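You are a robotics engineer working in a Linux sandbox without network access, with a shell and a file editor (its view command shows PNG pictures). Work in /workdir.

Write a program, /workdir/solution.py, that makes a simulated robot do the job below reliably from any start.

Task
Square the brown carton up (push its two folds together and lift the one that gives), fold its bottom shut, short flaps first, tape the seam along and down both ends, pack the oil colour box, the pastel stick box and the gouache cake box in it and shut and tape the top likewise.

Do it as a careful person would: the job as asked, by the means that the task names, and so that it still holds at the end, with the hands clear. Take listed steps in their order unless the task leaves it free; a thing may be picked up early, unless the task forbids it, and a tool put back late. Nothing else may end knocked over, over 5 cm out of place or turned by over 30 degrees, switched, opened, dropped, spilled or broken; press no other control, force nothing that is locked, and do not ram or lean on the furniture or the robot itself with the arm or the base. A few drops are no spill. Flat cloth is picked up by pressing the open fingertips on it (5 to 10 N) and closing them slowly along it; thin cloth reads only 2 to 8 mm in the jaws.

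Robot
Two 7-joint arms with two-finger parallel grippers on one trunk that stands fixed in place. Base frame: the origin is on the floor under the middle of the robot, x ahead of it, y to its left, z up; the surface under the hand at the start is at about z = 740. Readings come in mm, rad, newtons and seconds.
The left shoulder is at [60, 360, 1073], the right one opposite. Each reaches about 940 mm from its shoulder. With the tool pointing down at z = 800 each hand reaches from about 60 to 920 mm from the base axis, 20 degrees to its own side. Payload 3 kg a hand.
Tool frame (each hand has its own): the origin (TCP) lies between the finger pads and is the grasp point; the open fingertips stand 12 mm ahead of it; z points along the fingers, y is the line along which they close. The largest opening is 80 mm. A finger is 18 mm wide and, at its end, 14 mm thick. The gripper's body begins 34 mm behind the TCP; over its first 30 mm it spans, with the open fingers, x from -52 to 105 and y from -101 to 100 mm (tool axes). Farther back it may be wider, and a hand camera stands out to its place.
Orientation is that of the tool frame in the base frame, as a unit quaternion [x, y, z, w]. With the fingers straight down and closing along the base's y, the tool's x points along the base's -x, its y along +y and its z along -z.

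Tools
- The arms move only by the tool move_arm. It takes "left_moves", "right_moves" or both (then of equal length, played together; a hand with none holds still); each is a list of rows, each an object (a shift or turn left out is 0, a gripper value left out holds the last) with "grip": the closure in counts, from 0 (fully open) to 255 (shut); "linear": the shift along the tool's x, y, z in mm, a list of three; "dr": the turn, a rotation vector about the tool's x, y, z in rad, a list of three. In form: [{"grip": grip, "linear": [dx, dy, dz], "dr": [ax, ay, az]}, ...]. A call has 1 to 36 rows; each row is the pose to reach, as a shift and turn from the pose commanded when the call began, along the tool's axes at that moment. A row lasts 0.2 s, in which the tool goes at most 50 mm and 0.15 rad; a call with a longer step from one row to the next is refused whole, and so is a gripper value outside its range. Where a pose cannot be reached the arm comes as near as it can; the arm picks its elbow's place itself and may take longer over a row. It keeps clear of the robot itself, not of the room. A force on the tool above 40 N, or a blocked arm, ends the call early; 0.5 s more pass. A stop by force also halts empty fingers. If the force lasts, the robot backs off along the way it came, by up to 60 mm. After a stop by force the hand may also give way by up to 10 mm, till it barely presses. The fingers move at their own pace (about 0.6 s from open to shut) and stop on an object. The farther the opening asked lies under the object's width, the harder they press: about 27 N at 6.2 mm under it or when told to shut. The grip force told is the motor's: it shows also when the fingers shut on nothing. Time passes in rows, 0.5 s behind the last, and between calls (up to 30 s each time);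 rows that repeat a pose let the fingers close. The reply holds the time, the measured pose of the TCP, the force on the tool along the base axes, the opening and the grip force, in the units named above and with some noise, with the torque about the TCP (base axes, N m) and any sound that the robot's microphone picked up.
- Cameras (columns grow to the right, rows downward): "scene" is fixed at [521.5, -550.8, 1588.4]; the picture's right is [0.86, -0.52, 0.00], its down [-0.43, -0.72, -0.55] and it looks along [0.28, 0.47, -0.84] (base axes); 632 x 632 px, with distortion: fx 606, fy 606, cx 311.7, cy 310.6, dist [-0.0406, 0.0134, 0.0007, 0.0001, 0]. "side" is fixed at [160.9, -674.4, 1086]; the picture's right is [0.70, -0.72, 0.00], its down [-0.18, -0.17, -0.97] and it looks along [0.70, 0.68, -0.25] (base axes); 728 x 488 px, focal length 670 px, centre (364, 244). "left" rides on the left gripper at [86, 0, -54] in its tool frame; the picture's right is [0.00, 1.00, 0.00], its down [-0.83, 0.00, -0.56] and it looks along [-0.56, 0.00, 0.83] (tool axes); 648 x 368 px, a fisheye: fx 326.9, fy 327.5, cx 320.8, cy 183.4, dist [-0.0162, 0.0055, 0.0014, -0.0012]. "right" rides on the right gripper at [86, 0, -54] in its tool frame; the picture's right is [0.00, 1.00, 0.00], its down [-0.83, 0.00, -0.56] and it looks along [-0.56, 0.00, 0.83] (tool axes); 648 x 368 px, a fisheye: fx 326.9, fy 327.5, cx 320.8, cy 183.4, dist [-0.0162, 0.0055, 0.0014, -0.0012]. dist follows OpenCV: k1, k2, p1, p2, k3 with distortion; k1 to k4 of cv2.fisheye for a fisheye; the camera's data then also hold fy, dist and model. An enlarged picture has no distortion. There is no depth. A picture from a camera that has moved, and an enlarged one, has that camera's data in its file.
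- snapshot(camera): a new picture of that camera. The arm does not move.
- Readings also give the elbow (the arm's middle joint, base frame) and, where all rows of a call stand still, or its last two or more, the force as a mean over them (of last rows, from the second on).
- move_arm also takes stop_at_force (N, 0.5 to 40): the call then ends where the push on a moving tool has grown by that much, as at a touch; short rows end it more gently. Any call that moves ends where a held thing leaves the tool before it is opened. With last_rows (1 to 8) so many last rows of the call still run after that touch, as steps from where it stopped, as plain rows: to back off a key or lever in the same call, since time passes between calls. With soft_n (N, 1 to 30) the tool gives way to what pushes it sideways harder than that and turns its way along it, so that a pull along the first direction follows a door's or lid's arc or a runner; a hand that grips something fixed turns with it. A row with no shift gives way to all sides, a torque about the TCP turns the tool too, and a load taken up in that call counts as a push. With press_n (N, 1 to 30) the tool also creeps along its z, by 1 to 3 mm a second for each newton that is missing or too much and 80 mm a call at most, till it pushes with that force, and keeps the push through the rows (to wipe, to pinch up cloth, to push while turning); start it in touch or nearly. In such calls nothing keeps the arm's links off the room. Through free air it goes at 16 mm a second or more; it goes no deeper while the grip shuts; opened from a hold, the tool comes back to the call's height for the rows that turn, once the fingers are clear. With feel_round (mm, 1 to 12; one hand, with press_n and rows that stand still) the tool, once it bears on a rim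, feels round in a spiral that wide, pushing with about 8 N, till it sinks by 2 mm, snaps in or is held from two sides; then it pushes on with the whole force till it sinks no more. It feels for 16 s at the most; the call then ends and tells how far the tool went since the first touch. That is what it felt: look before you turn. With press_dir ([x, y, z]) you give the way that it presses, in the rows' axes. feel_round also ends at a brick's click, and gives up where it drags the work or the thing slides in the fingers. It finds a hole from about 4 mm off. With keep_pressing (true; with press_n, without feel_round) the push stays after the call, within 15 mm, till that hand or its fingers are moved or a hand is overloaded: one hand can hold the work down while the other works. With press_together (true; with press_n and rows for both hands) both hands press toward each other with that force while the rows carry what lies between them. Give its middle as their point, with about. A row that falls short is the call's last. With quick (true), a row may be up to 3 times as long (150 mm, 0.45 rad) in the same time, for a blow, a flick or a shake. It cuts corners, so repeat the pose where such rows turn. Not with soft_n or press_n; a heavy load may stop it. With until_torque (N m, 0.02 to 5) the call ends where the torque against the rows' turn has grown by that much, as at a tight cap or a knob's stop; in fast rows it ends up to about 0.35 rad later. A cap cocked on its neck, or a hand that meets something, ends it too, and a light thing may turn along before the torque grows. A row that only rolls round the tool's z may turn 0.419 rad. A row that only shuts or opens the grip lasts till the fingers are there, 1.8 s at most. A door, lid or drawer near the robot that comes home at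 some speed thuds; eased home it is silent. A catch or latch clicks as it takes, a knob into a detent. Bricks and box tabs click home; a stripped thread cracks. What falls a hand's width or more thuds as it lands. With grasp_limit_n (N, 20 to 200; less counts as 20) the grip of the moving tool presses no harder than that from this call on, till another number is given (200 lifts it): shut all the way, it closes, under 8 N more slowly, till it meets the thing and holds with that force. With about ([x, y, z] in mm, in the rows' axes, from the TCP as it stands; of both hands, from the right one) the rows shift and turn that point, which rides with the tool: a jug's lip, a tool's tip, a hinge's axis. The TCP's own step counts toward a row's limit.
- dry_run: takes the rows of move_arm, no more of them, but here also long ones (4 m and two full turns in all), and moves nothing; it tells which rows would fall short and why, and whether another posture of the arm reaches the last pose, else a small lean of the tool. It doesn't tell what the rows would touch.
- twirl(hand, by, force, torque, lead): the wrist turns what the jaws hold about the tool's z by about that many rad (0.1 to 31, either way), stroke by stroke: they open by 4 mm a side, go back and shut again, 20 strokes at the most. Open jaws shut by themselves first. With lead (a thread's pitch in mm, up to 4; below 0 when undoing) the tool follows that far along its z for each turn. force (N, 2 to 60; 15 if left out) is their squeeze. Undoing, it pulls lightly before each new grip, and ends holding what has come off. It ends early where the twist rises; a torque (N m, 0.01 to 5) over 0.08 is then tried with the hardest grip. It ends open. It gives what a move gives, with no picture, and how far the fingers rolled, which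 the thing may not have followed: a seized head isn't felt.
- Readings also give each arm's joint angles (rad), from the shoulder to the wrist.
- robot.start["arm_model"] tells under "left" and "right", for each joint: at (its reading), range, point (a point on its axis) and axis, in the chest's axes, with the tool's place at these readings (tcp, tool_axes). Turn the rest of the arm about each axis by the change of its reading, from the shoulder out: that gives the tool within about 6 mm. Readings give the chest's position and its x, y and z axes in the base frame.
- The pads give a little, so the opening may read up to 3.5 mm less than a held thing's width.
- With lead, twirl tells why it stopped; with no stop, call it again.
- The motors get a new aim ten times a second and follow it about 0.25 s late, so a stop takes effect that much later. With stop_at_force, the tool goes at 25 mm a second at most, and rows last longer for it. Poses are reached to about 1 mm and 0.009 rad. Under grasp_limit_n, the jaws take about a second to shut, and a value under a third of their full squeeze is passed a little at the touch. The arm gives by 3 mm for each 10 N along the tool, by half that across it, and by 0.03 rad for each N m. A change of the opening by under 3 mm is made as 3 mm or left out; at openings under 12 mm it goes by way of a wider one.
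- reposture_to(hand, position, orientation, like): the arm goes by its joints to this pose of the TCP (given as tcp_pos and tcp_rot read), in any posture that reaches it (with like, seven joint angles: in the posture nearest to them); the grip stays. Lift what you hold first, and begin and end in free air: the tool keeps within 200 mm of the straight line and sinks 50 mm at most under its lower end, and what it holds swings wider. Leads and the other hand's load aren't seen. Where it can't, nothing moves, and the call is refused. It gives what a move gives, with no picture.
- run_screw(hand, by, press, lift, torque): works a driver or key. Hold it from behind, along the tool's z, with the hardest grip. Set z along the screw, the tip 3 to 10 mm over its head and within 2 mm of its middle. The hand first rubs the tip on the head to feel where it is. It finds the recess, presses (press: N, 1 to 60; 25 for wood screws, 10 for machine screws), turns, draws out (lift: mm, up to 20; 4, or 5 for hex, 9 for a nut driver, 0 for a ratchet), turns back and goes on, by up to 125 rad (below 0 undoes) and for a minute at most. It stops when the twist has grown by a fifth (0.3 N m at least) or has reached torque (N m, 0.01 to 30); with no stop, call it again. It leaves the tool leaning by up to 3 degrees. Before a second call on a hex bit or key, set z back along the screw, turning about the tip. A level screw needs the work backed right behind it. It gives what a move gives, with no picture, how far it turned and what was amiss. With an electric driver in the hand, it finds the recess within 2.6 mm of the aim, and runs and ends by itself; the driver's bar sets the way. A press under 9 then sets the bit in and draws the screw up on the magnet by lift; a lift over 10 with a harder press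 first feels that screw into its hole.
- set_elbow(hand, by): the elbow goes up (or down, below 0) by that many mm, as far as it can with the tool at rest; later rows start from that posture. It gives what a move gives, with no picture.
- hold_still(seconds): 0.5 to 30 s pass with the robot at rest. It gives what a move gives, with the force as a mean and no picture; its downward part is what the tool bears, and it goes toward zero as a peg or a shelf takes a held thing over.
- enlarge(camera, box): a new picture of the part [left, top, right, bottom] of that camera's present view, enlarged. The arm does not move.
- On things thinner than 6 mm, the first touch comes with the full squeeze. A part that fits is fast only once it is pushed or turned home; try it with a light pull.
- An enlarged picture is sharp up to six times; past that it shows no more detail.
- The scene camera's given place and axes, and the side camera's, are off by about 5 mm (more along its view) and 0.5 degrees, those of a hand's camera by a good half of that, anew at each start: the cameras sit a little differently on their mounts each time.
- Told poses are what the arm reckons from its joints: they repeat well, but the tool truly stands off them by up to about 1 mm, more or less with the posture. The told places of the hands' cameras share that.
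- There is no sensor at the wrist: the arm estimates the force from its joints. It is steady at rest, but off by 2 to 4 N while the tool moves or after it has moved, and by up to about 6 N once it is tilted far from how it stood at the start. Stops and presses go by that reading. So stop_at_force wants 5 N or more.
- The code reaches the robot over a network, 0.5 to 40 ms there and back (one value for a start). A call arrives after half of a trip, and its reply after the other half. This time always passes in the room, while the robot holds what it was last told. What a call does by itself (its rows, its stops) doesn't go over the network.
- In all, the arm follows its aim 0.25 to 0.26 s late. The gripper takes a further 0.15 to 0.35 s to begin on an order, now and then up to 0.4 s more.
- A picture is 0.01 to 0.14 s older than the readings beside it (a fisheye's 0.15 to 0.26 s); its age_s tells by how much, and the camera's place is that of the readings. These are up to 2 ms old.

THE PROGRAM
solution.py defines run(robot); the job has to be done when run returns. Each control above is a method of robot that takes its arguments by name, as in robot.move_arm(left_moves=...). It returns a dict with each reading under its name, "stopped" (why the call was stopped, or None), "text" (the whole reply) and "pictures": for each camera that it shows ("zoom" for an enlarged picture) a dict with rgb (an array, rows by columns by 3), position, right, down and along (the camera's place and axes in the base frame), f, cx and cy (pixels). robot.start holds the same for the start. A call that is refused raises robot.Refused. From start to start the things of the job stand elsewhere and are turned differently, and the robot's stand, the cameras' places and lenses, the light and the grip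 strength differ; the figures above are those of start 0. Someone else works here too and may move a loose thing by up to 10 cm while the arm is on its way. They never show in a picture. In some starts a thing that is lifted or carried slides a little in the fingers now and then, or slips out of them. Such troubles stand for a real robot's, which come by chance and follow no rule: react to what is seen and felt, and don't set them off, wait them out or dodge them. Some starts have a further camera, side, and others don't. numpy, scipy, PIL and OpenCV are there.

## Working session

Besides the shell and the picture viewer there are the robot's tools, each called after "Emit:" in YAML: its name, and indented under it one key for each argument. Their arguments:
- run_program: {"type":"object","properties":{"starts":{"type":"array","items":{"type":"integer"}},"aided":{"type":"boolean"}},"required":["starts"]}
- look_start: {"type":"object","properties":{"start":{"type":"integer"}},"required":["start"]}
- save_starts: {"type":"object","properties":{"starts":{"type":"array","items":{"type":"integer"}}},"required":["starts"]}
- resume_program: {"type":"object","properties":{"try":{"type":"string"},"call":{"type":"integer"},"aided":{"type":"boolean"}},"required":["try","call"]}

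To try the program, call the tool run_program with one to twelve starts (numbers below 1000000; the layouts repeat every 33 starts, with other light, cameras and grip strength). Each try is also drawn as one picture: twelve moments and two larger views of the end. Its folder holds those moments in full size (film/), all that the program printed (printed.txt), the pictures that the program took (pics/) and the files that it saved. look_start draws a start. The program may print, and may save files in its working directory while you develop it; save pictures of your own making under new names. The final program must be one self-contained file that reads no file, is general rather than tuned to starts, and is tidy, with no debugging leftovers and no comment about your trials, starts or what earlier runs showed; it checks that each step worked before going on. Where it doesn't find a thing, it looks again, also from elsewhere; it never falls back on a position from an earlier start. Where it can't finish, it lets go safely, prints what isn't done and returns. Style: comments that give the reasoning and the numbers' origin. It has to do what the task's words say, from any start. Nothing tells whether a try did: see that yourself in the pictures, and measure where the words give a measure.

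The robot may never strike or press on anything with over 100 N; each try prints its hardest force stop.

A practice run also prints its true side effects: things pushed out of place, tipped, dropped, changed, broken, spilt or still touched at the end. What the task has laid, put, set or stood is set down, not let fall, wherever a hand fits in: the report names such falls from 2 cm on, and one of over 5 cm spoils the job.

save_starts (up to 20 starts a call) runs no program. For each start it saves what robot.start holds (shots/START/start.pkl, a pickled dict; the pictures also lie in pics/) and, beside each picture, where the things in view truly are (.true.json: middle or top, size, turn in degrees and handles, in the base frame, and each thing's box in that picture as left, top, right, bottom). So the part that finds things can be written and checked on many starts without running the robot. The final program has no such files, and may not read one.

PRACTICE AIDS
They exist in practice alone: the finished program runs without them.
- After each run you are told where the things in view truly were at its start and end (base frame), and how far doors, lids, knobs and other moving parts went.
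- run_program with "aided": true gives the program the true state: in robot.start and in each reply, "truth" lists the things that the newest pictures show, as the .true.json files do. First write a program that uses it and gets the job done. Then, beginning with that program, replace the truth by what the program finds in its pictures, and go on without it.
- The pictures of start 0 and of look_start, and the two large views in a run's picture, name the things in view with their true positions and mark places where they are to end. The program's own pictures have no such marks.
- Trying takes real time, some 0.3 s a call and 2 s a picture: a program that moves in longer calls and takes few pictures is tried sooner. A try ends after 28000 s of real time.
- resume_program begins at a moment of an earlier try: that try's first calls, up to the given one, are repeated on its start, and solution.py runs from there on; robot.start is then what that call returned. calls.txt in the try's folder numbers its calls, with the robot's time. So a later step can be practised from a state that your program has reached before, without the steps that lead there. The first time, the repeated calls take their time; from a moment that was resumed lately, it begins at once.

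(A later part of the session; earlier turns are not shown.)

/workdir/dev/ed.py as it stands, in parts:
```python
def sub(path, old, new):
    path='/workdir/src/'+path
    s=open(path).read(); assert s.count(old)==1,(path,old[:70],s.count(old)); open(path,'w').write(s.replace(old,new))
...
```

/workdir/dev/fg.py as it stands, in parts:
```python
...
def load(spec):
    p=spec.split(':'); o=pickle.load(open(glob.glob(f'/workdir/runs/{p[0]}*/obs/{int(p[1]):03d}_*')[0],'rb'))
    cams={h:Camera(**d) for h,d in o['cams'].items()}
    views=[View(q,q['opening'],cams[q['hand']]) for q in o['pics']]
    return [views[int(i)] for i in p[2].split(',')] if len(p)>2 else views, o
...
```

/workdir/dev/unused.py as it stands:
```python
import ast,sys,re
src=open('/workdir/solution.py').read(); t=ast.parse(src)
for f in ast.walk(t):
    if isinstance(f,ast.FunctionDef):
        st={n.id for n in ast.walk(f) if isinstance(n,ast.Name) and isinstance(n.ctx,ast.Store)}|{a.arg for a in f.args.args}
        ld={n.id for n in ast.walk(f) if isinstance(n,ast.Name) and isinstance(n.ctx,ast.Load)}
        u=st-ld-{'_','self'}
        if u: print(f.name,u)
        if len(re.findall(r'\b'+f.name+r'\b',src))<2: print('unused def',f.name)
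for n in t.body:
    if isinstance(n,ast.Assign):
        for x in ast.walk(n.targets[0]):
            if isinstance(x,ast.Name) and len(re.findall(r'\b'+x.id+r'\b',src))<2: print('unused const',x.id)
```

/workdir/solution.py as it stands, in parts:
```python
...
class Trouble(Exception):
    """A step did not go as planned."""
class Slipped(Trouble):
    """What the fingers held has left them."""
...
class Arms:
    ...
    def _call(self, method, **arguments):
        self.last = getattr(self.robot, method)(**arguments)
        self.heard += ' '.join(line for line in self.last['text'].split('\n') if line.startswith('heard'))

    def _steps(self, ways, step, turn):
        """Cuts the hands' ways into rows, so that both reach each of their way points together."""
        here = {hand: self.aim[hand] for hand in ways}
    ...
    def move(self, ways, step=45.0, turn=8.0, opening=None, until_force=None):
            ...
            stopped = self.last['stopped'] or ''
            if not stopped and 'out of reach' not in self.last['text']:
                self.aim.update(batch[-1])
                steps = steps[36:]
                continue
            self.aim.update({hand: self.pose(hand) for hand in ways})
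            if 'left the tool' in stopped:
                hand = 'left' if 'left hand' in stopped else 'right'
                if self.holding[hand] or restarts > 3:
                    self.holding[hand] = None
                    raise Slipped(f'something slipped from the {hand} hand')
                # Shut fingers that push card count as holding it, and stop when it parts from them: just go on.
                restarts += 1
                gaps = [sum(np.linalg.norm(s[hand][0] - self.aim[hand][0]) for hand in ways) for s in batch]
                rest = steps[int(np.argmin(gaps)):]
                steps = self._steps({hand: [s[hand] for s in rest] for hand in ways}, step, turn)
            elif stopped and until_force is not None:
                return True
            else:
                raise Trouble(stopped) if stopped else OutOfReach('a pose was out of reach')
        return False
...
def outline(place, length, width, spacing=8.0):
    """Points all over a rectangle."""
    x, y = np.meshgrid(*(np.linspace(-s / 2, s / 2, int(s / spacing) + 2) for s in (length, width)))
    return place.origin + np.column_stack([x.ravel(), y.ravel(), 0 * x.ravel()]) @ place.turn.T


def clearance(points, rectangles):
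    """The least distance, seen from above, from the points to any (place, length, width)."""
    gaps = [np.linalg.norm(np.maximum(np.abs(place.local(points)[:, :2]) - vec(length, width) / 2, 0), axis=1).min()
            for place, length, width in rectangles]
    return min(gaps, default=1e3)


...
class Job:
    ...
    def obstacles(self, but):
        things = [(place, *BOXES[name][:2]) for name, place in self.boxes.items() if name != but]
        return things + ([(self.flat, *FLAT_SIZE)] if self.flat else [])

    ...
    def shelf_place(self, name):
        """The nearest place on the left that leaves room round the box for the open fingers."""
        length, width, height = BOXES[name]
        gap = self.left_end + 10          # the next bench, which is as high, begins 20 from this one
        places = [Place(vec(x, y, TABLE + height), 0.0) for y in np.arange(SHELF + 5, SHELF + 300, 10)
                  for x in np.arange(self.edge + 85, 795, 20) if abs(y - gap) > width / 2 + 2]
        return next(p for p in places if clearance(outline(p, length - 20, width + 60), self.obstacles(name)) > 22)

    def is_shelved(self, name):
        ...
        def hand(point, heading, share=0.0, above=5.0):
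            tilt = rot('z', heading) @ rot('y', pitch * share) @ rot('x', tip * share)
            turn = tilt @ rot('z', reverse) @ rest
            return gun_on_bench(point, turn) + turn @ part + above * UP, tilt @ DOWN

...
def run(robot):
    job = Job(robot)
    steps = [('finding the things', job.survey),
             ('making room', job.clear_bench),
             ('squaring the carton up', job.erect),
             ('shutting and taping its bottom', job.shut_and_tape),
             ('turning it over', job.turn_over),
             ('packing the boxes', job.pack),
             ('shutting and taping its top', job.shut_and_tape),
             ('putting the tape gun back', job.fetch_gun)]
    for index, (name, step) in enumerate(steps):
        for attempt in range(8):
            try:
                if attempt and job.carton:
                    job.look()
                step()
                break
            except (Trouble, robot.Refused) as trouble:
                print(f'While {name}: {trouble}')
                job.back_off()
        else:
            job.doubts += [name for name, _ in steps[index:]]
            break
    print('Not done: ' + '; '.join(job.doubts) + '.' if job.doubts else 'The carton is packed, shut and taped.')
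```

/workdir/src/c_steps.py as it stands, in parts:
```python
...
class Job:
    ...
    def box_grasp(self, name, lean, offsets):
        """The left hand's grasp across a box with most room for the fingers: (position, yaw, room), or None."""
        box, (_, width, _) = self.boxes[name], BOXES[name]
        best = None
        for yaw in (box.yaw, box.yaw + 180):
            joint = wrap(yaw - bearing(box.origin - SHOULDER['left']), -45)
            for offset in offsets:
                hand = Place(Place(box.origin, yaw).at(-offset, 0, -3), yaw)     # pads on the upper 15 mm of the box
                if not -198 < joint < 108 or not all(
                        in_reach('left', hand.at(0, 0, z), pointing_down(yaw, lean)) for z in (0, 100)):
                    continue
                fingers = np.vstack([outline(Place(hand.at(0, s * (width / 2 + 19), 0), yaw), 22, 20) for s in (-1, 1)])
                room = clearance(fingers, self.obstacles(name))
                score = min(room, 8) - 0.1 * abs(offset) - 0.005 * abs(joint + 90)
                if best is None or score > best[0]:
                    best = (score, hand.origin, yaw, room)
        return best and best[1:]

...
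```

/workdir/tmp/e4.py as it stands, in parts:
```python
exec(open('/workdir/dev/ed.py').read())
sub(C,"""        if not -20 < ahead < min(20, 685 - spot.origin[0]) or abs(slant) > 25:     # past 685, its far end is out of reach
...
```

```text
truly, at the start (base frame, mm): brown carton middle [648.0, -123.0, 742.0], turned -100.0 degrees; oil colour box middle [524.0, 111.0, 755.0], turned -86.0 degrees; brown carton inside top [606.0, -116.0, 818.0], turned -100.0 degrees; pastel stick box middle [632.0, 190.0, 753.0], turned 85.0 degrees; gouache cake box middle [754.0, 238.0, 751.0], turned 39.0 degrees; brown carton back wall middle [623.0, -271.0, 751.0], turned to 178.0 degrees (shut 90.0, open 0.0); brown carton back top flap middle [708.0, -285.0, 751.0], turned to 0.0 degrees (shut 90.0, open 0.0); brown carton right wall middle [617.0, -306.0, 744.0], turned to 2.0 degrees (shut 90.0, open 0.0); brown carton right top flap middle [698.0, -319.0, 744.0], turned to -0.0 degrees (shut 90.0, open 0.0); brown carton front top flap middle [733.0, -137.0, 742.0], turned to 0.0 degrees (shut 90.0, open 0.0); brown carton back bottom flap middle [538.0, -256.0, 751.0], turned to 0.0 degrees (shut 90.0, open 0.0); brown carton left wall middle [653.0, -88.0, 748.0], turned to 2.0 degrees (shut 90.0, open 0.0); brown carton left top flap middle [735.0, -102.0, 748.0], turned to 0.0 degrees (shut 90.0, open 0.0); brown carton right bottom flap middle [536.0, -292.0, 744.0], turned to -0.0 degrees (shut 90.0, open 0.0); brown carton front bottom flap middle [563.0, -109.0, 742.0], turned to 0.0 degrees (shut 90.0, open 0.0); brown carton left bottom flap middle [572.0, -75.0, 748.0], turned to 0.0 degrees (shut 90.0, open 0.0)
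truly, at the end (base frame, mm): brown carton middle [633.0, 57.0, 790.0], turned -6.0 degrees; oil colour box middle [630.0, -18.0, 758.0], turned 85.0 degrees; brown carton inside top [626.0, -19.0, 748.0], turned -6.0 degrees; pastel stick box middle [630.0, -20.0, 786.0], turned 84.0 degrees; gouache cake box middle [630.0, -19.0, 810.0], turned -96.0 degrees; red tape gun middle [649.0, -466.0, 769.0], turned 9.0 degrees; brown carton back top flap middle [623.0, -58.0, 838.0], turned to 90.3 degrees (shut 90.0, open 0.0); brown carton back wall middle [620.0, -96.0, 790.0], turned to 90.7 degrees (shut 90.0, open 0.0)
truly, parts that move: brown carton back wall turns from 90 (shut) to 0 (open) degrees: 178 at the start, 47.5 to 178 on the way, 90.7 at the end; brown carton back top flap turns from 90 (shut) to 0 (open) degrees: 0 at the start, -52.9 to 90.3 on the way, 90.3 at the end; brown carton right wall turns from 90 (shut) to 0 (open) degrees: 2 at the start, 2 to 132.5 on the way, 89.3 at the end; brown carton right top flap turns from 90 (shut) to 0 (open) degrees: -0 at the start, -0 to 116.8 on the way, 90 at the end; brown carton front top flap turns from 90 (shut) to 0 (open) degrees: 0 at the start, -52.1 to 90.3 on the way, 90.3 at the end; brown carton back bottom flap turns from 90 (shut) to 0 (open) degrees: 0 at the start, -1.9 to 90.3 on the way, 90 at the end; brown carton left wall turns from 90 (shut) to 0 (open) degrees: 2 at the start, 2 to 132.5 on the way, 89.3 at the end; brown carton left top flap turns from 90 (shut) to 0 (open) degrees: 0 at the start, 0 to 114.9 on the way, 90 at the end
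The carton is packed, shut and taped.

start 508: the program ran to its end; ended at 1125 s after 644 calls; force stops 0; side effects: none; picture: runs/089_start508/film.png
truly, at the start (base frame, mm): brown carton middle [675.0, -185.0, 742.0], turned -90.0 degrees; oil colour box middle [585.0, 78.0, 755.0], turned -75.0 degrees; brown carton inside top [633.0, -185.0, 818.0], turned -90.0 degrees; pastel stick box middle [746.0, 119.0, 753.0], turned 114.0 degrees; gouache cake box middle [807.0, 5.0, 751.0], turned -169.0 degrees; brown carton back bottom flap middle [589.0, -335.0, 751.0], turned to 0.0 degrees (shut 90.0, open 0.0); brown carton right bottom flap middle [592.0, -370.0, 744.0], turned to -0.0 degrees (shut 90.0, open 0.0); brown carton back wall middle [675.0, -335.0, 751.0], turned to 178.0 degrees (shut 90.0, open 0.0); brown carton right wall middle [675.0, -370.0, 744.0], turned to 2.0 degrees (shut 90.0, open 0.0); brown carton back top flap middle [761.0, -335.0, 751.0], turned to 0.0 degrees (shut 90.0, open 0.0); brown carton right top flap middle [757.0, -370.0, 744.0], turned to -0.0 degrees (shut 90.0, open 0.0); brown carton front bottom flap middle [589.0, -185.0, 742.0], turned to 0.0 degrees (shut 90.0, open 0.0); brown carton left bottom flap middle [593.0, -150.0, 748.0], turned to 0.0 degrees (shut 90.0, open 0.0); brown carton left wall middle [675.0, -150.0, 748.0], turned to 2.0 degrees (shut 90.0, open 0.0); red tape gun middle [704.0, -566.0, 769.0], turned 10.0 degrees; brown carton front top flap middle [761.0, -185.0, 742.0], turned to 0.0 degrees (shut 90.0, open 0.0)
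truly, at the end (base frame, mm): brown carton middle [637.0, 56.0, 790.0], turned -6.0 degrees; oil colour box middle [631.0, -21.0, 758.0], turned -96.0 degrees; brown carton inside top [629.0, -20.0, 748.0], turned -6.0 degrees; pastel stick box middle [632.0, -21.0, 786.0], turned 84.0 degrees; gouache cake box middle [631.0, -22.0, 810.0], turned -96.0 degrees; brown carton back top flap middle [628.0, -59.0, 838.0], turned to 90.3 degrees (shut 90.0, open 0.0); brown carton back wall middle [624.0, -97.0, 790.0], turned to 91.2 degrees (shut 90.0, open 0.0); red tape gun middle [710.0, -570.0, 769.0], turned 9.0 degrees
truly, parts that move: brown carton back bottom flap turns from 90 (shut) to 0 (open) degrees: 0 at the start, -1.9 to 90.3 on the way, 90 at the end; brown carton right bottom flap turns from 90 (shut) to 0 (open) degrees: -0 at the start, -0 to 120 on the way, 89.7 at the end; brown carton back wall turns from 90 (shut) to 0 (open) degrees: 178 at the start, 47.1 to 178 on the way, 91.2 at the end; brown carton right wall turns from 90 (shut) to 0 (open) degrees: 2 at the start, 2 to 133 on the way, 88.8 at the end; brown carton back top flap turns from 90 (shut) to 0 (open) degrees: 0 at the start, -53.4 to 90.3 on the way, 90.3 at the end; brown carton right top flap turns from 90 (shut) to 0 (open) degrees: -0 at the start, -0 to 116.6 on the way, 90 at the end; brown carton front bottom flap turns from 90 (shut) to 0 (open) degrees: 0 at the start, -7.9 to 90.3 on the way, 90 at the end; brown carton left bottom flap turns from 90 (shut) to 0 (open) degrees: 0 at the start, 0 to 118.9 on the way, 89.7 at the end
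The carton is packed, shut and taped.

start 509: the program ran to its end; ended at 1165 s after 674 calls; force stops 0; side effects: none; picture: runs/089_start509/film.png
truly, at the start (base frame, mm): brown carton middle [712.0, -216.0, 742.0], turned -86.0 degrees; oil colour box middle [726.0, 108.0, 755.0], turned -153.0 degrees; brown carton inside top [670.0, -219.0, 818.0], turned -86.0 degrees; pastel stick box middle [736.0, -27.0, 753.0], turned -96.0 degrees; gouache cake box middle [878.0, -162.0, 751.0], turned 97.0 degrees; brown carton front bottom flap middle [626.0, -222.0, 742.0], turned to 0.0 degrees (shut 90.0, open 0.0); brown carton back bottom flap middle [637.0, -372.0, 751.0], turned to 0.0 degrees (shut 90.0, open 0.0); brown carton left bottom flap middle [628.0, -187.0, 748.0], turned to 0.0 degrees (shut 90.0, open 0.0); brown carton right bottom flap middle [644.0, -407.0, 744.0], turned to -0.0 degrees (shut 90.0, open 0.0); brown carton left wall middle [710.0, -181.0, 748.0], turned to 2.0 degrees (shut 90.0, open 0.0); brown carton back wall middle [723.0, -366.0, 751.0], turned to 178.0 degrees (shut 90.0, open 0.0); brown carton right wall middle [726.0, -401.0, 744.0], turned to 2.0 degrees (shut 90.0, open 0.0); brown carton left top flap middle [792.0, -175.0, 748.0], turned to 0.0 degrees (shut 90.0, open 0.0); brown carton front top flap middle [799.0, -210.0, 742.0], turned to 0.0 degrees (shut 90.0, open 0.0); brown carton back top flap middle [809.0, -359.0, 751.0], turned to 0.0 degrees (shut 90.0, open 0.0); brown carton right top flap middle [808.0, -395.0, 744.0], turned to -0.0 degrees (shut 90.0, open 0.0)
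truly, at the end (base frame, mm): brown carton middle [685.0, 25.0, 790.0], turned -6.0 degrees; oil colour box middle [678.0, -52.0, 758.0], turned 84.0 degrees; brown carton inside top [676.0, -51.0, 748.0], turned -6.0 degrees; pastel stick box middle [678.0, -51.0, 786.0], turned 83.0 degrees; gouache cake box middle [678.0, -51.0, 810.0], turned -94.0 degrees; brown carton back top flap middle [674.0, -90.0, 838.0], turned to 90.3 degrees (shut 90.0, open 0.0); brown carton back wall middle [670.0, -128.0, 790.0], turned to 91.0 degrees (shut 90.0, open 0.0); brown carton left top flap middle [604.0, -43.0, 834.0], turned to 90.0 degrees (shut 90.0, open 0.0)
truly, parts that move: brown carton front bottom flap turns from 90 (shut) to 0 (open) degrees: 0 at the start, -5.1 to 90.3 on the way, 90 at the end; brown carton back bottom flap turns from 90 (shut) to 0 (open) degrees: 0 at the start, -1.9 to 90.3 on the way, 90 at the end; brown carton left bottom flap turns from 90 (shut) to 0 (open) degrees: 0 at the start, 0 to 115.3 on the way, 89.7 at the end; brown carton right bottom flap turns from 90 (shut) to 0 (open) degrees: -0 at the start, -0 to 116 on the way, 89.7 at the end; brown carton left wall turns from 90 (shut) to 0 (open) degrees: 2 at the start, 2 to 133.3 on the way, 89 at the end; brown carton back wall turns from 90 (shut) to 0 (open) degrees: 178 at the start, 46.7 to 178 on the way, 91 at the end; brown carton right wall turns from 90 (shut) to 0 (open) degrees: 2 at the start, 2 to 133.3 on the way, 89 at the end; brown carton left top flap turns from 90 (shut) to 0 (open) degrees: 0 at the start, 0 to 115.8 on the way, 90 at the end
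The carton is packed, shut and taped.

start 510: the program ran to its end; ended at 838 s after 479 calls; force stops 0; side effects: none; picture: runs/089_start510/film.png
truly, at the start (base frame, mm): brown carton middle [625.0, -235.0, 742.0], turned -90.0 degrees; oil colour box middle [531.0, 9.0, 755.0], turned -130.0 degrees; brown carton inside top [583.0, -235.0, 818.0], turned -90.0 degrees; pastel stick box middle [669.0, 82.0, 753.0], turned -31.0 degrees; gouache cake box middle [752.0, 0.0, 751.0], turned 1.0 degrees; brown carton back bottom flap middle [539.0, -385.0, 751.0], turned to 0.0 degrees (shut 90.0, open 0.0); brown carton right bottom flap middle [543.0, -420.0, 744.0], turned to -0.0 degrees (shut 90.0, open 0.0); brown carton back wall middle [625.0, -385.0, 751.0], turned to 178.0 degrees (shut 90.0, open 0.0); brown carton right wall middle [625.0, -420.0, 744.0], turned to 2.0 degrees (shut 90.0, open 0.0); brown carton front bottom flap middle [539.0, -235.0, 742.0], turned to 0.0 degrees (shut 90.0, open 0.0); brown carton left bottom flap middle [543.0, -200.0, 748.0], turned to 0.0 degrees (shut 90.0, open 0.0); brown carton left wall middle [625.0, -200.0, 748.0], turned to 2.0 degrees (shut 90.0, open 0.0); brown carton back top flap middle [711.0, -385.0, 751.0], turned to 0.0 degrees (shut 90.0, open 0.0); brown carton right top flap middle [707.0, -420.0, 744.0], turned to -0.0 degrees (shut 90.0, open 0.0); brown carton front top flap middle [711.0, -235.0, 742.0], turned to 0.0 degrees (shut 90.0, open 0.0); brown carton left top flap middle [707.0, -200.0, 748.0], turned to 0.0 degrees (shut 90.0, open 0.0)
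truly, at the end (base frame, mm): brown carton middle [634.0, 58.0, 790.0], turned -6.0 degrees; oil colour box middle [628.0, -18.0, 758.0], turned -95.0 degrees; brown carton inside top [626.0, -18.0, 748.0], turned -6.0 degrees; pastel stick box middle [629.0, -16.0, 786.0], turned 84.0 degrees; gouache cake box middle [629.0, -19.0, 810.0], turned 85.0 degrees; brown carton back top flap middle [625.0, -57.0, 838.0], turned to 90.3 degrees (shut 90.0, open 0.0); brown carton back wall middle [621.0, -95.0, 790.0], turned to 91.0 degrees (shut 90.0, open 0.0); red tape gun middle [656.0, -618.0, 769.0], turned 9.0 degrees
truly, parts that move: brown carton back bottom flap turns from 90 (shut) to 0 (open) degrees: 0 at the start, -1.9 to 90.3 on the way, 90 at the end; brown carton right bottom flap turns from 90 (shut) to 0 (open) degrees: -0 at the start, -0 to 119 on the way, 89.7 at the end; brown carton back wall turns from 90 (shut) to 0 (open) degrees: 178 at the start, 46.6 to 178 on the way, 91 at the end; brown carton right wall turns from 90 (shut) to 0 (open) degrees: 2 at the start, 2 to 133.4 on the way, 89 at the end; brown carton front bottom flap turns from 90 (shut) to 0 (open) degrees: 0 at the start, -4.7 to 90.3 on the way, 90 at the end; brown carton left bottom flap turns from 90 (shut) to 0 (open) degrees: 0 at the start, 0 to 116.2 on the way, 89.7 at the end; brown carton left wall turns from 90 (shut) to 0 (open) degrees: 2 at the start, 2 to 133.4 on the way, 89 at the end; brown carton back top flap turns from 90 (shut) to 0 (open) degrees: 0 at the start, -52 to 90.3 on the way, 90.3 at the end
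The carton is packed, shut and taped.

start 511: the program ran to its end; ended at 869 s after 507 calls; force stops 0; side effects: none; picture: runs/089_start511/film.png
truly, at the start (base frame, mm): brown carton middle [675.0, -235.0, 742.0], turned -90.0 degrees; oil colour box middle [600.0, -10.0, 755.0], turned -86.0 degrees; brown carton inside top [633.0, -235.0, 818.0], turned -90.0 degrees; pastel stick box middle [683.0, 18.0, 753.0], turned -107.0 degrees; gouache cake box middle [852.0, -90.0, 751.0], turned 97.0 degrees; brown carton back bottom flap middle [589.0, -385.0, 751.0], turned to 0.0 degrees (shut 90.0, open 0.0); brown carton right bottom flap middle [593.0, -420.0, 744.0], turned to -0.0 degrees (shut 90.0, open 0.0); brown carton front bottom flap middle [589.0, -235.0, 742.0], turned to 0.0 degrees (shut 90.0, open 0.0); brown carton left bottom flap middle [593.0, -200.0, 748.0], turned to 0.0 degrees (shut 90.0, open 0.0); brown carton back wall middle [675.0, -385.0, 751.0], turned to 178.0 degrees (shut 90.0, open 0.0); brown carton right wall middle [675.0, -420.0, 744.0], turned to 2.0 degrees (shut 90.0, open 0.0); brown carton left wall middle [675.0, -200.0, 748.0], turned to 2.0 degrees (shut 90.0, open 0.0); brown carton back top flap middle [761.0, -385.0, 751.0], turned to 0.0 degrees (shut 90.0, open 0.0); brown carton right top flap middle [757.0, -420.0, 744.0], turned to -0.0 degrees (shut 90.0, open 0.0); brown carton front top flap middle [761.0, -235.0, 742.0], turned to 0.0 degrees (shut 90.0, open 0.0); brown carton left top flap middle [757.0, -200.0, 748.0], turned to 0.0 degrees (shut 90.0, open 0.0)
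truly, at the end (base frame, mm): brown carton middle [636.0, 56.0, 790.0], turned -6.0 degrees; oil colour box middle [629.0, -21.0, 758.0], turned 84.0 degrees; pastel stick box middle [629.0, -21.0, 786.0], turned -96.0 degrees; gouache cake box middle [629.0, -21.0, 810.0], turned 85.0 degrees; brown carton back top flap middle [628.0, -59.0, 838.0], turned to 90.3 degrees (shut 90.0, open 0.0); brown carton back wall middle [624.0, -97.0, 790.0], turned to 91.3 degrees (shut 90.0, open 0.0)
truly, parts that move: brown carton back bottom flap turns from 90 (shut) to 0 (open) degrees: 0 at the start, -1.9 to 90.3 on the way, 90 at the end; brown carton right bottom flap turns from 90 (shut) to 0 (open) degrees: -0 at the start, -0 to 116.6 on the way, 89.7 at the end; brown carton front bottom flap turns from 90 (shut) to 0 (open) degrees: 0 at the start, -8.3 to 90.3 on the way, 90 at the end; brown carton left bottom flap turns from 90 (shut) to 0 (open) degrees: 0 at the start, 0 to 112.8 on the way, 89.7 at the end; brown carton back wall turns from 90 (shut) to 0 (open) degrees: 178 at the start, 46.5 to 178 on the way, 91.3 at the end; brown carton right wall turns from 90 (shut) to 0 (open) degrees: 2 at the start, 2 to 133.5 on the way, 88.7 at the end; brown carton left wall turns from 90 (shut) to 0 (open) degrees: 2 at the start, 2 to 133.5 on the way, 88.7 at the end; brown carton back top flap turns from 90 (shut) to 0 (open) degrees: 0 at the start, -52.1 to 90.3 on the way, 90.3 at the end
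The carton is packed, shut and taped.
```

```bash
cd /workdir; cmp solution.py runs/089_start500/solution.py && echo same; ls runs/089_start500 runs/089_start500/film; ls runs/089_start500/pics | grep -c png; ls runs/089_start500/pics | tail -12; cat runs/089_start503/printed.txt; head -5 runs/089_start500/calls.txt | cut -c1-200
```

```text
same
runs/089_start500:
calls.txt
film
film.png
pics
printed.txt
solution.py

runs/089_start500/film:
00_0s.png
01_40s.png
02_67s.png
03_109s.png
04_160s.png
05_202s.png
06_288s.png
07_361s.png
08_502s.png
09_691s.png
10_767s.png
11_854s.png
78
482_right.json
482_right.png
487_right.json
487_right.png
523_left.json
523_left.png
524_right.json
524_right.png
529_right.json
529_right.png
532_right.json
532_right.png
While shutting and taping its bottom: something slipped from the right hand
The carton is packed, shut and taped.
1 1.2 s move_arm
2 3.7 s move_arm
3 4.7 s hold_still
4 4.7 s snapshot
5 4.8 s snapshot
```

View /workdir/runs/089_start501/film.png

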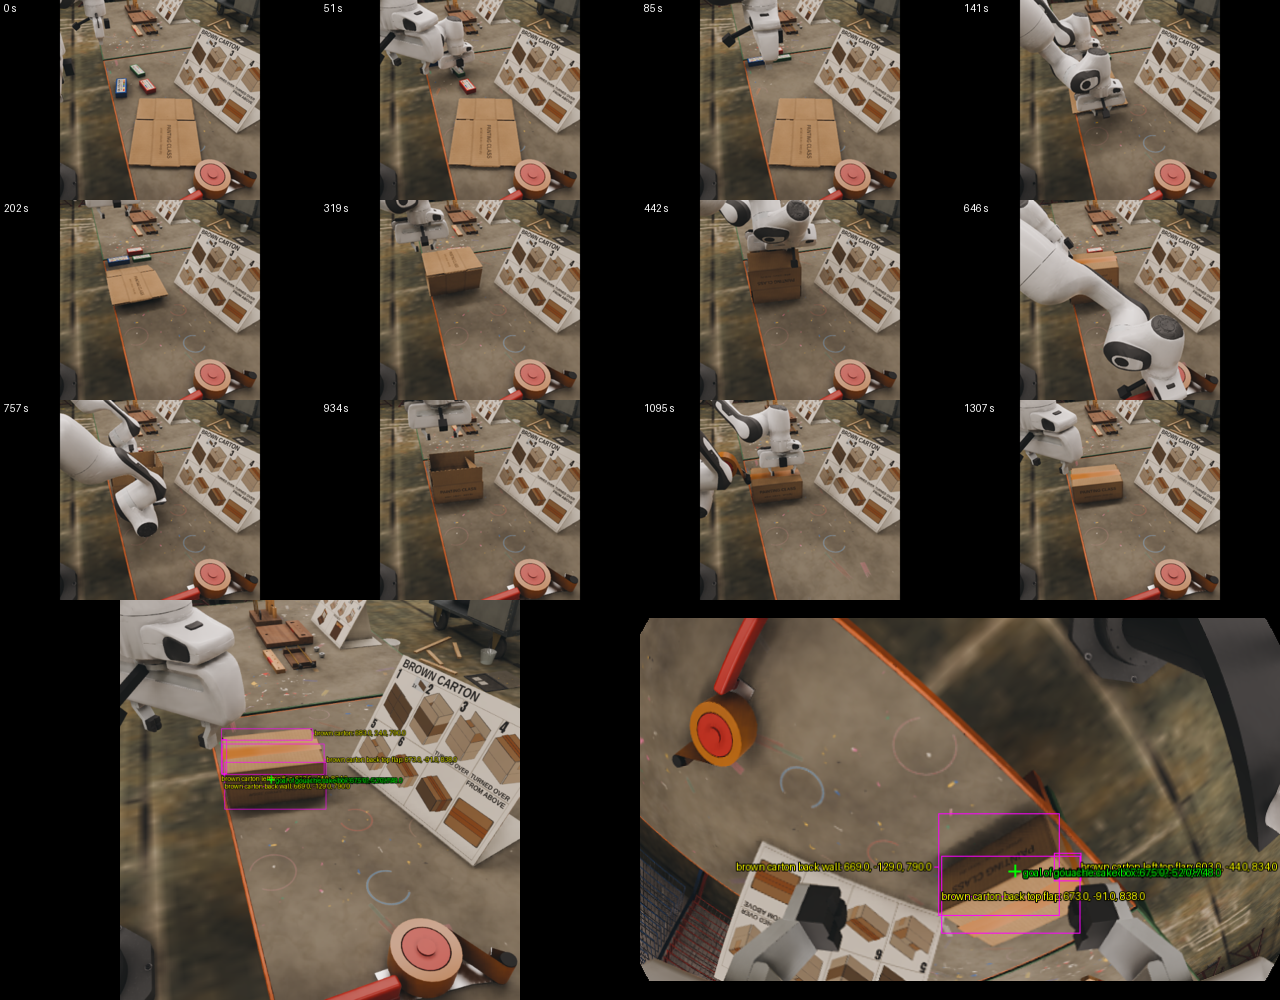

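```bash
cd /workdir; cat runs/089_start501/pics/$(ls runs/089_start501/pics | grep json | tail -1) | cut -c1-500; cat > dev/ends.py <<'E'
# ends.py RUN out starts... : the last tape check of the bottom and of the top (near end, far end) for each start
import sys,glob,json,numpy as np,cv2
run,out,starts=sys.argv[1],sys.argv[2],sys.argv[3:]
rows=[]
for s in starts:
    fs=sorted(glob.glob(f'runs/{run}_start{s}/pics/*_right.json'),key=lambda f:int(f.split('/')[-1].split('_')[0]))
    J=[(f,json.load(open(f))) for f in fs]
    pairs={}
    for (f,a),(g,b) in zip(J,J[1:]):
        if a['position'][0]<480 and b['position'][0]>780 and abs(a['position'][2]-b['position'][2])<90 and b['position'][2]<1060:
            pairs['bottom' if a['position'][2]>1040 else 'top']=(f,g)
    tiles=[]
    for k in ('bottom','top'):
        for f,n in zip(pairs[k],('near','far')):
            im=cv2.imread(f[:-4]+'png')[20:330,130:520]
            im=np.clip(255*(im/255.)**0.75,0,255).astype(np.uint8)
            cv2.putText(im,f'{s} {k} {n}',(4,16),0,0.55,(255,255,255),2); tiles.append(im)
    rows.append(np.hstack(tiles))
cv2.imwrite(out,np.vstack(rows))
E
python3 dev/ends.py 089 tmp/ends_a.png 500 501 502 503; python3 dev/ends.py 089 tmp/ends_b.png 504 505 506 507; python3 dev/ends.py 089 tmp/ends_c.png 508 509 510 511
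```

```text
{"position": [866.3, -70.0, 970.6], "right": [-0.1022, -0.9948, -0.0033], "down": [-0.8929, 0.0903, 0.4411], "along": [-0.4385, 0.048, -0.8975], "f": 326.9, "cx": 320.8, "cy": 183.4, "fy": 327.5, "dist": [-0.0162, 0.0055, 0.0014, -0.0012], "model": "fisheye", "age_s": 0.186}
```

View /workdir/tmp/ends_a.png

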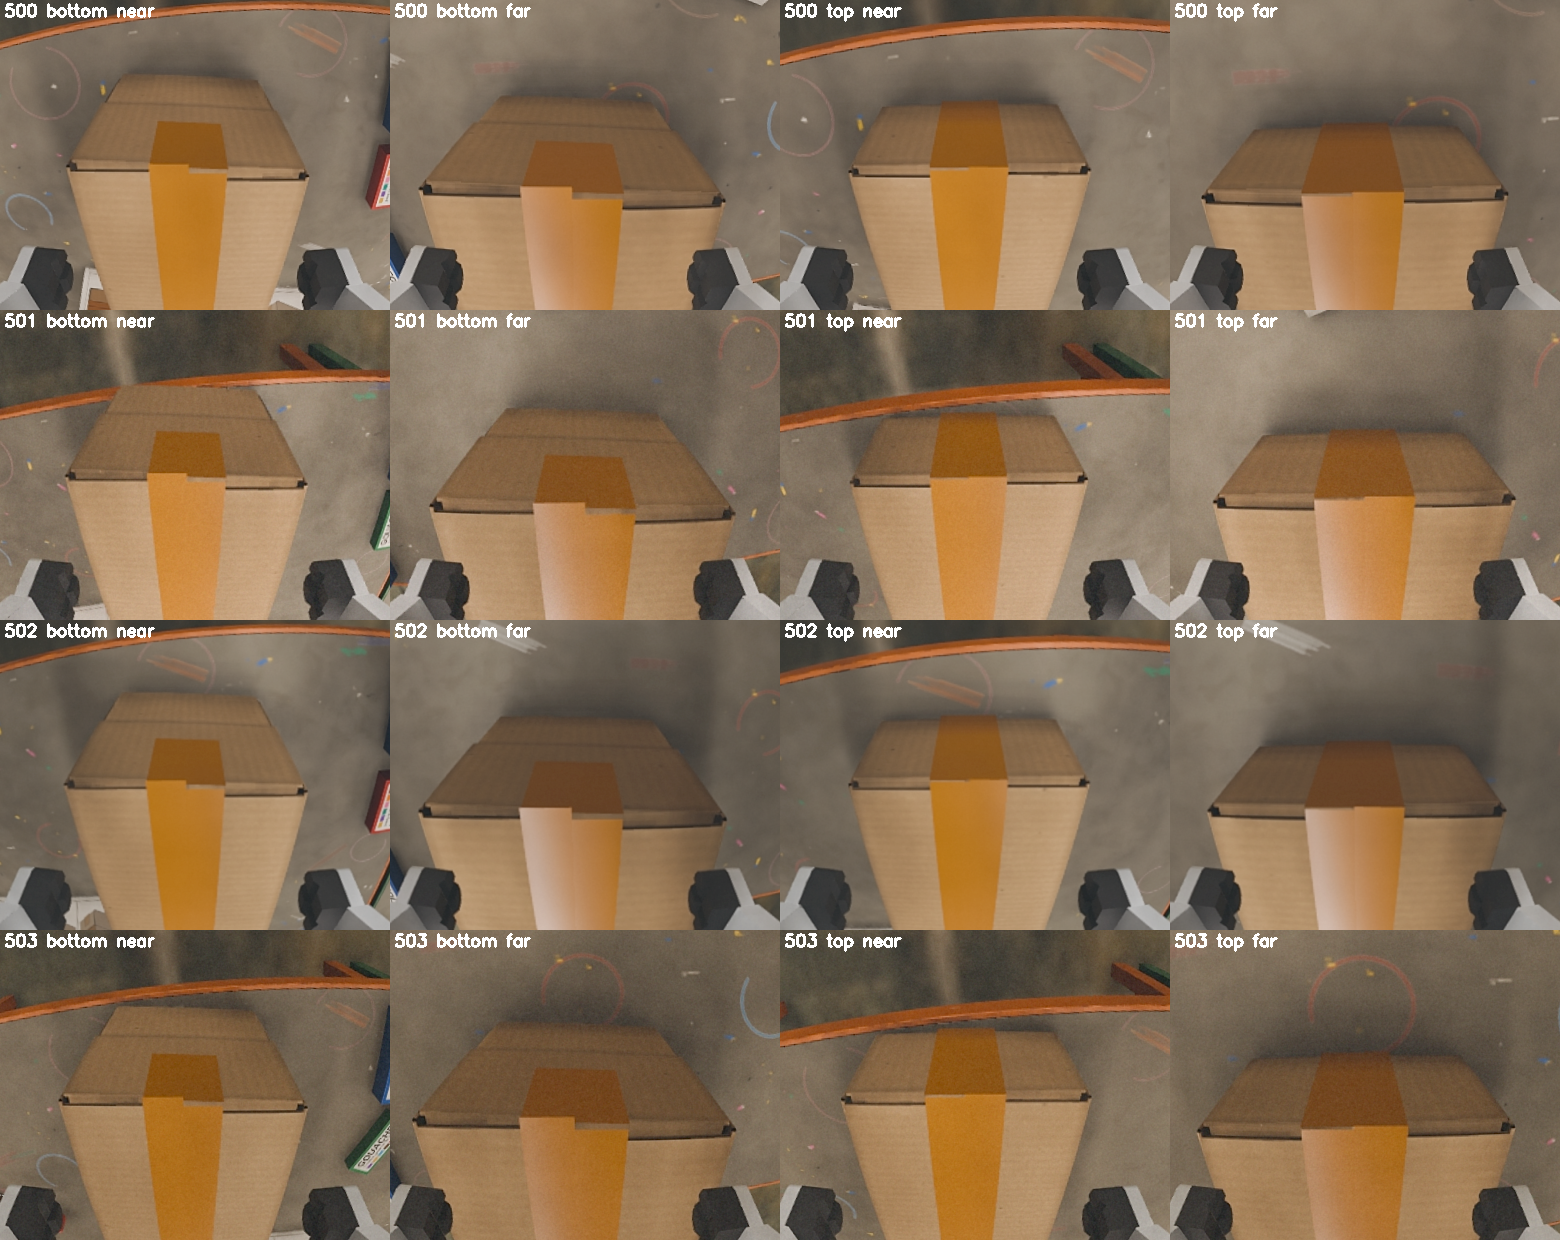

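View /workdir/tmp/ends_b.png

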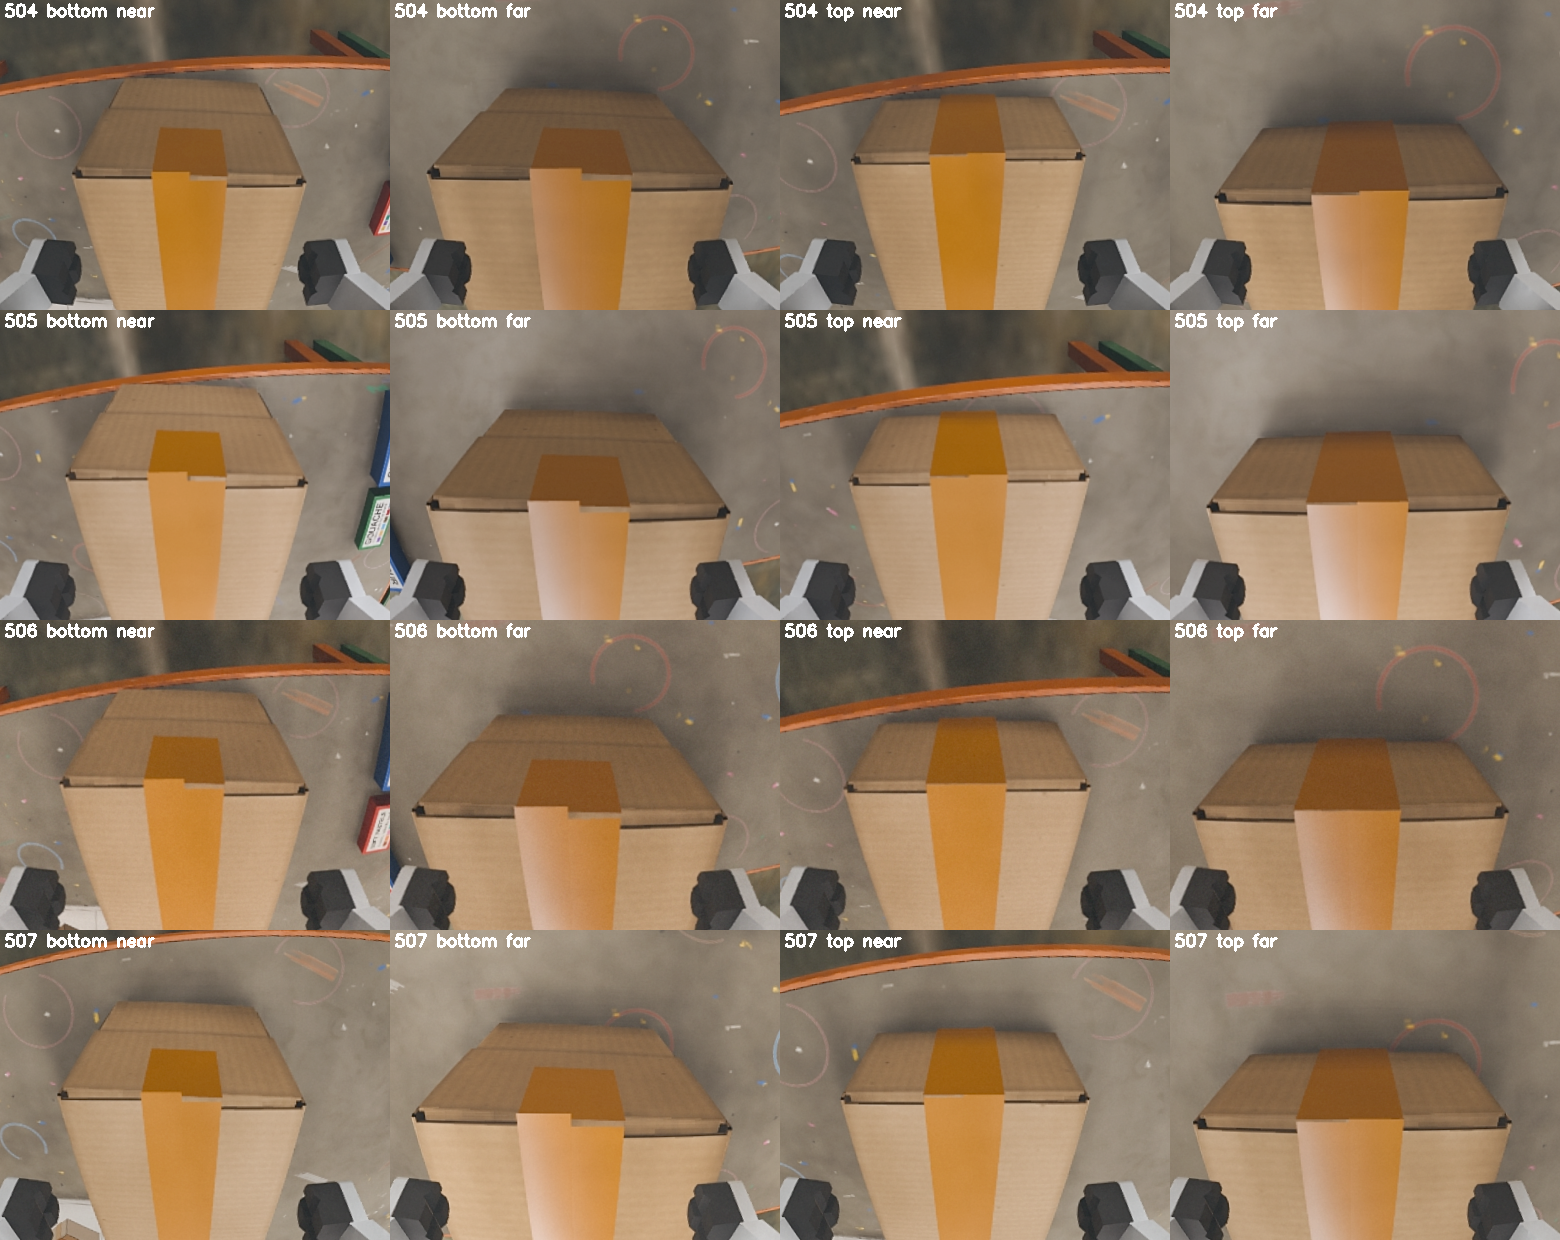

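View /workdir/tmp/ends_c.png

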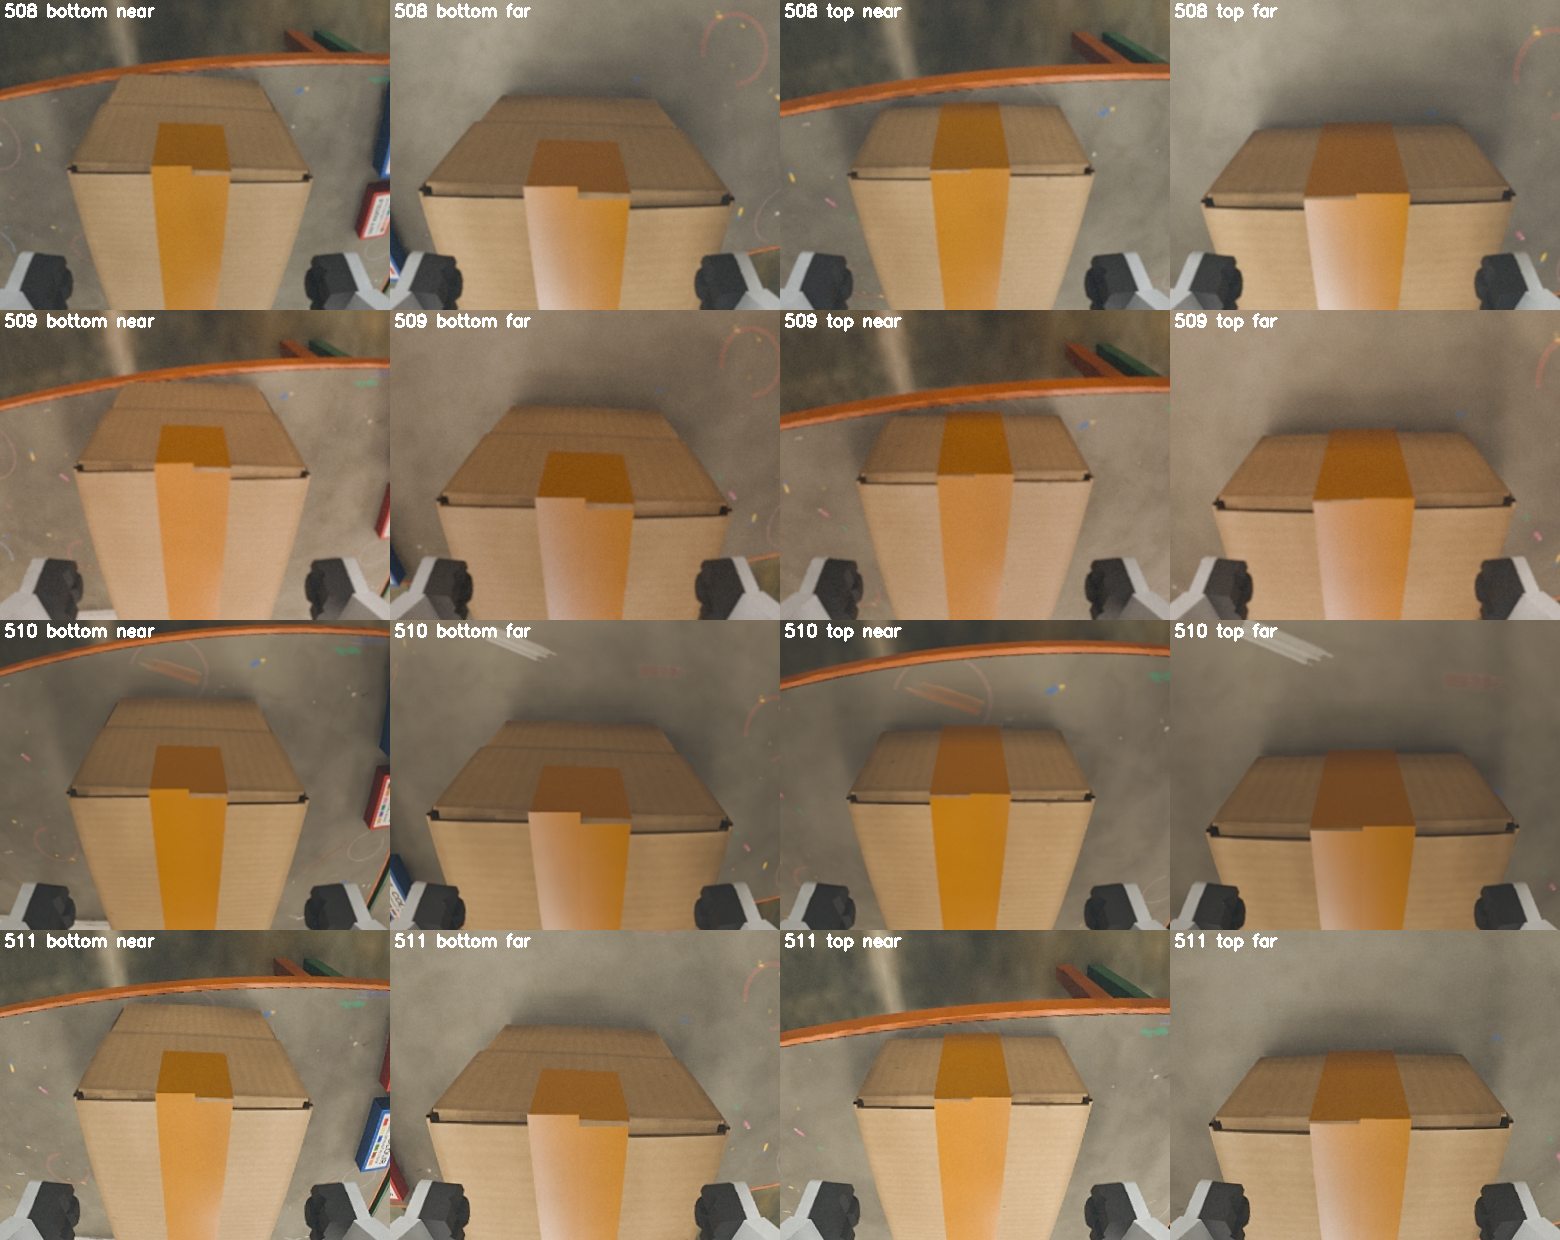

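```bash
cd /workdir; echo; awk '{print $4,$5,$6,$7,$8,$9,$10}' runs/089_start*/calls.txt | sort | uniq -c | sort -rn | head; python3 - <<'E'
import json,glob,pickle
f=sorted(glob.glob('shots/0/*scene*.true.json')+glob.glob('shots/0/pics/*scene*.true.json'))[0]
d=json.load(open(f)); d=d if isinstance(d,list) else d.get('things',d)
for t in d:
    if 'inside' in str(t) or 'gouache' in str(t): print(t)
o=pickle.load(open(sorted(glob.glob('runs/088_start448/obs/*.pkl'))[-25],'rb'))
for k,v in o['truth'].items():
    if 'inside' in k or 'goal' in k: print(k,v)
E
```

```text
   5292 move_arm      
   1068 snapshot      
    713 hold_still      
     62 reposture_to      
{'name': 'brown carton inside', 'top': [683.0, -85.0, 818.0], 'size': [208.0, 138.0], 'yaw': -90.0}
{'name': 'gouache cake box', 'centre': [904.0, 115.0, 751.0], 'size': [110.0, 44.0, 22.0], 'yaw': 130.0, 'tilt': 0, 'foot_top_z': [740.0, 762.0], 'box': [270, 185, 335, 223]}
brown carton inside {'name': 'brown carton inside', 'top': [672.0, -51.0, 748.0], 'size': [208.0, 138.0], 'yaw': 174.0}
```

```bash
cd /workdir; grep -n "_call\|Refused" src/z_dev.py src/y_run.py | cut -c1-160; cat > tmp/e5.py <<'E'
exec(open('/workdir/dev/ed.py').read())
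sub(A,"""        self.last = getattr(self.robot, method)(**arguments)
""","""        try:
            self.last = getattr(self.robot, method)(**arguments)
        except self.robot.Refused as refusal:
            raise Trouble(f'{method} was refused: {refusal}') from refusal
""")
sub(A,"""                if self.holding[hand] or restarts > 3:
                    self.holding[hand] = None
                    raise Slipped(f'something slipped from the {hand} hand')
""","""                if self.holding[hand] or restarts > 3:
                    print(f'The {self.holding[hand] or "card"} slipped from the {hand} hand.')
                    self.holding[hand] = None
                    raise Slipped(f'the {hand} hand is empty')
""")
sub(C,"""        return next(p for p in places if clearance(outline(p, length - 20, width + 60), self.obstacles(name)) > 22)
""","""        for place in places:
            if clearance(outline(place, length - 20, width + 60), self.obstacles(name)) > 22:
                return place
        raise Trouble(f'there is no room to put the {name} aside')
""")
sub(D,"except (Trouble, robot.Refused) as trouble:","except Trouble as trouble:")
E
python3 tmp/e5.py; dev/final; awk 'length>120{print FNR": "$0}' solution.py; python3 dev/unused.py; python3 dev/mock.py 063_start18 | tail -3; G=42 E=550 python3 dev/mock.py 063_start18 | tail -4; rm -rf tmp/src_090; cp -r src tmp/src_090; grep -n "#\|\"\"\"" solution.py | grep -i -E "trial|start [0-9]|run [0-9]|earlier|debug|todo|tried" | head
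```

```text
src/z_dev.py:19:_call0 = Arms._call
src/z_dev.py:20:def _call(self, method, **a):
src/z_dev.py:21:    _call0(self, method, **a)
src/z_dev.py:29:Arms._call = _call
unused def __add__
The carton is packed, shut and taped.

mock ended t 839 calls 457
The carton is packed, shut and taped.
('left', 'put_in', 1817, 'pack') 701
('right', 'crease_short_flap', 1345, 'shut_and_tape') 701
mock ended t 859 calls 462
810:    VANTAGES = ((0, 0), (40, 20), (60, -30))  # how much higher and farther out a look at the carton is tried again
```

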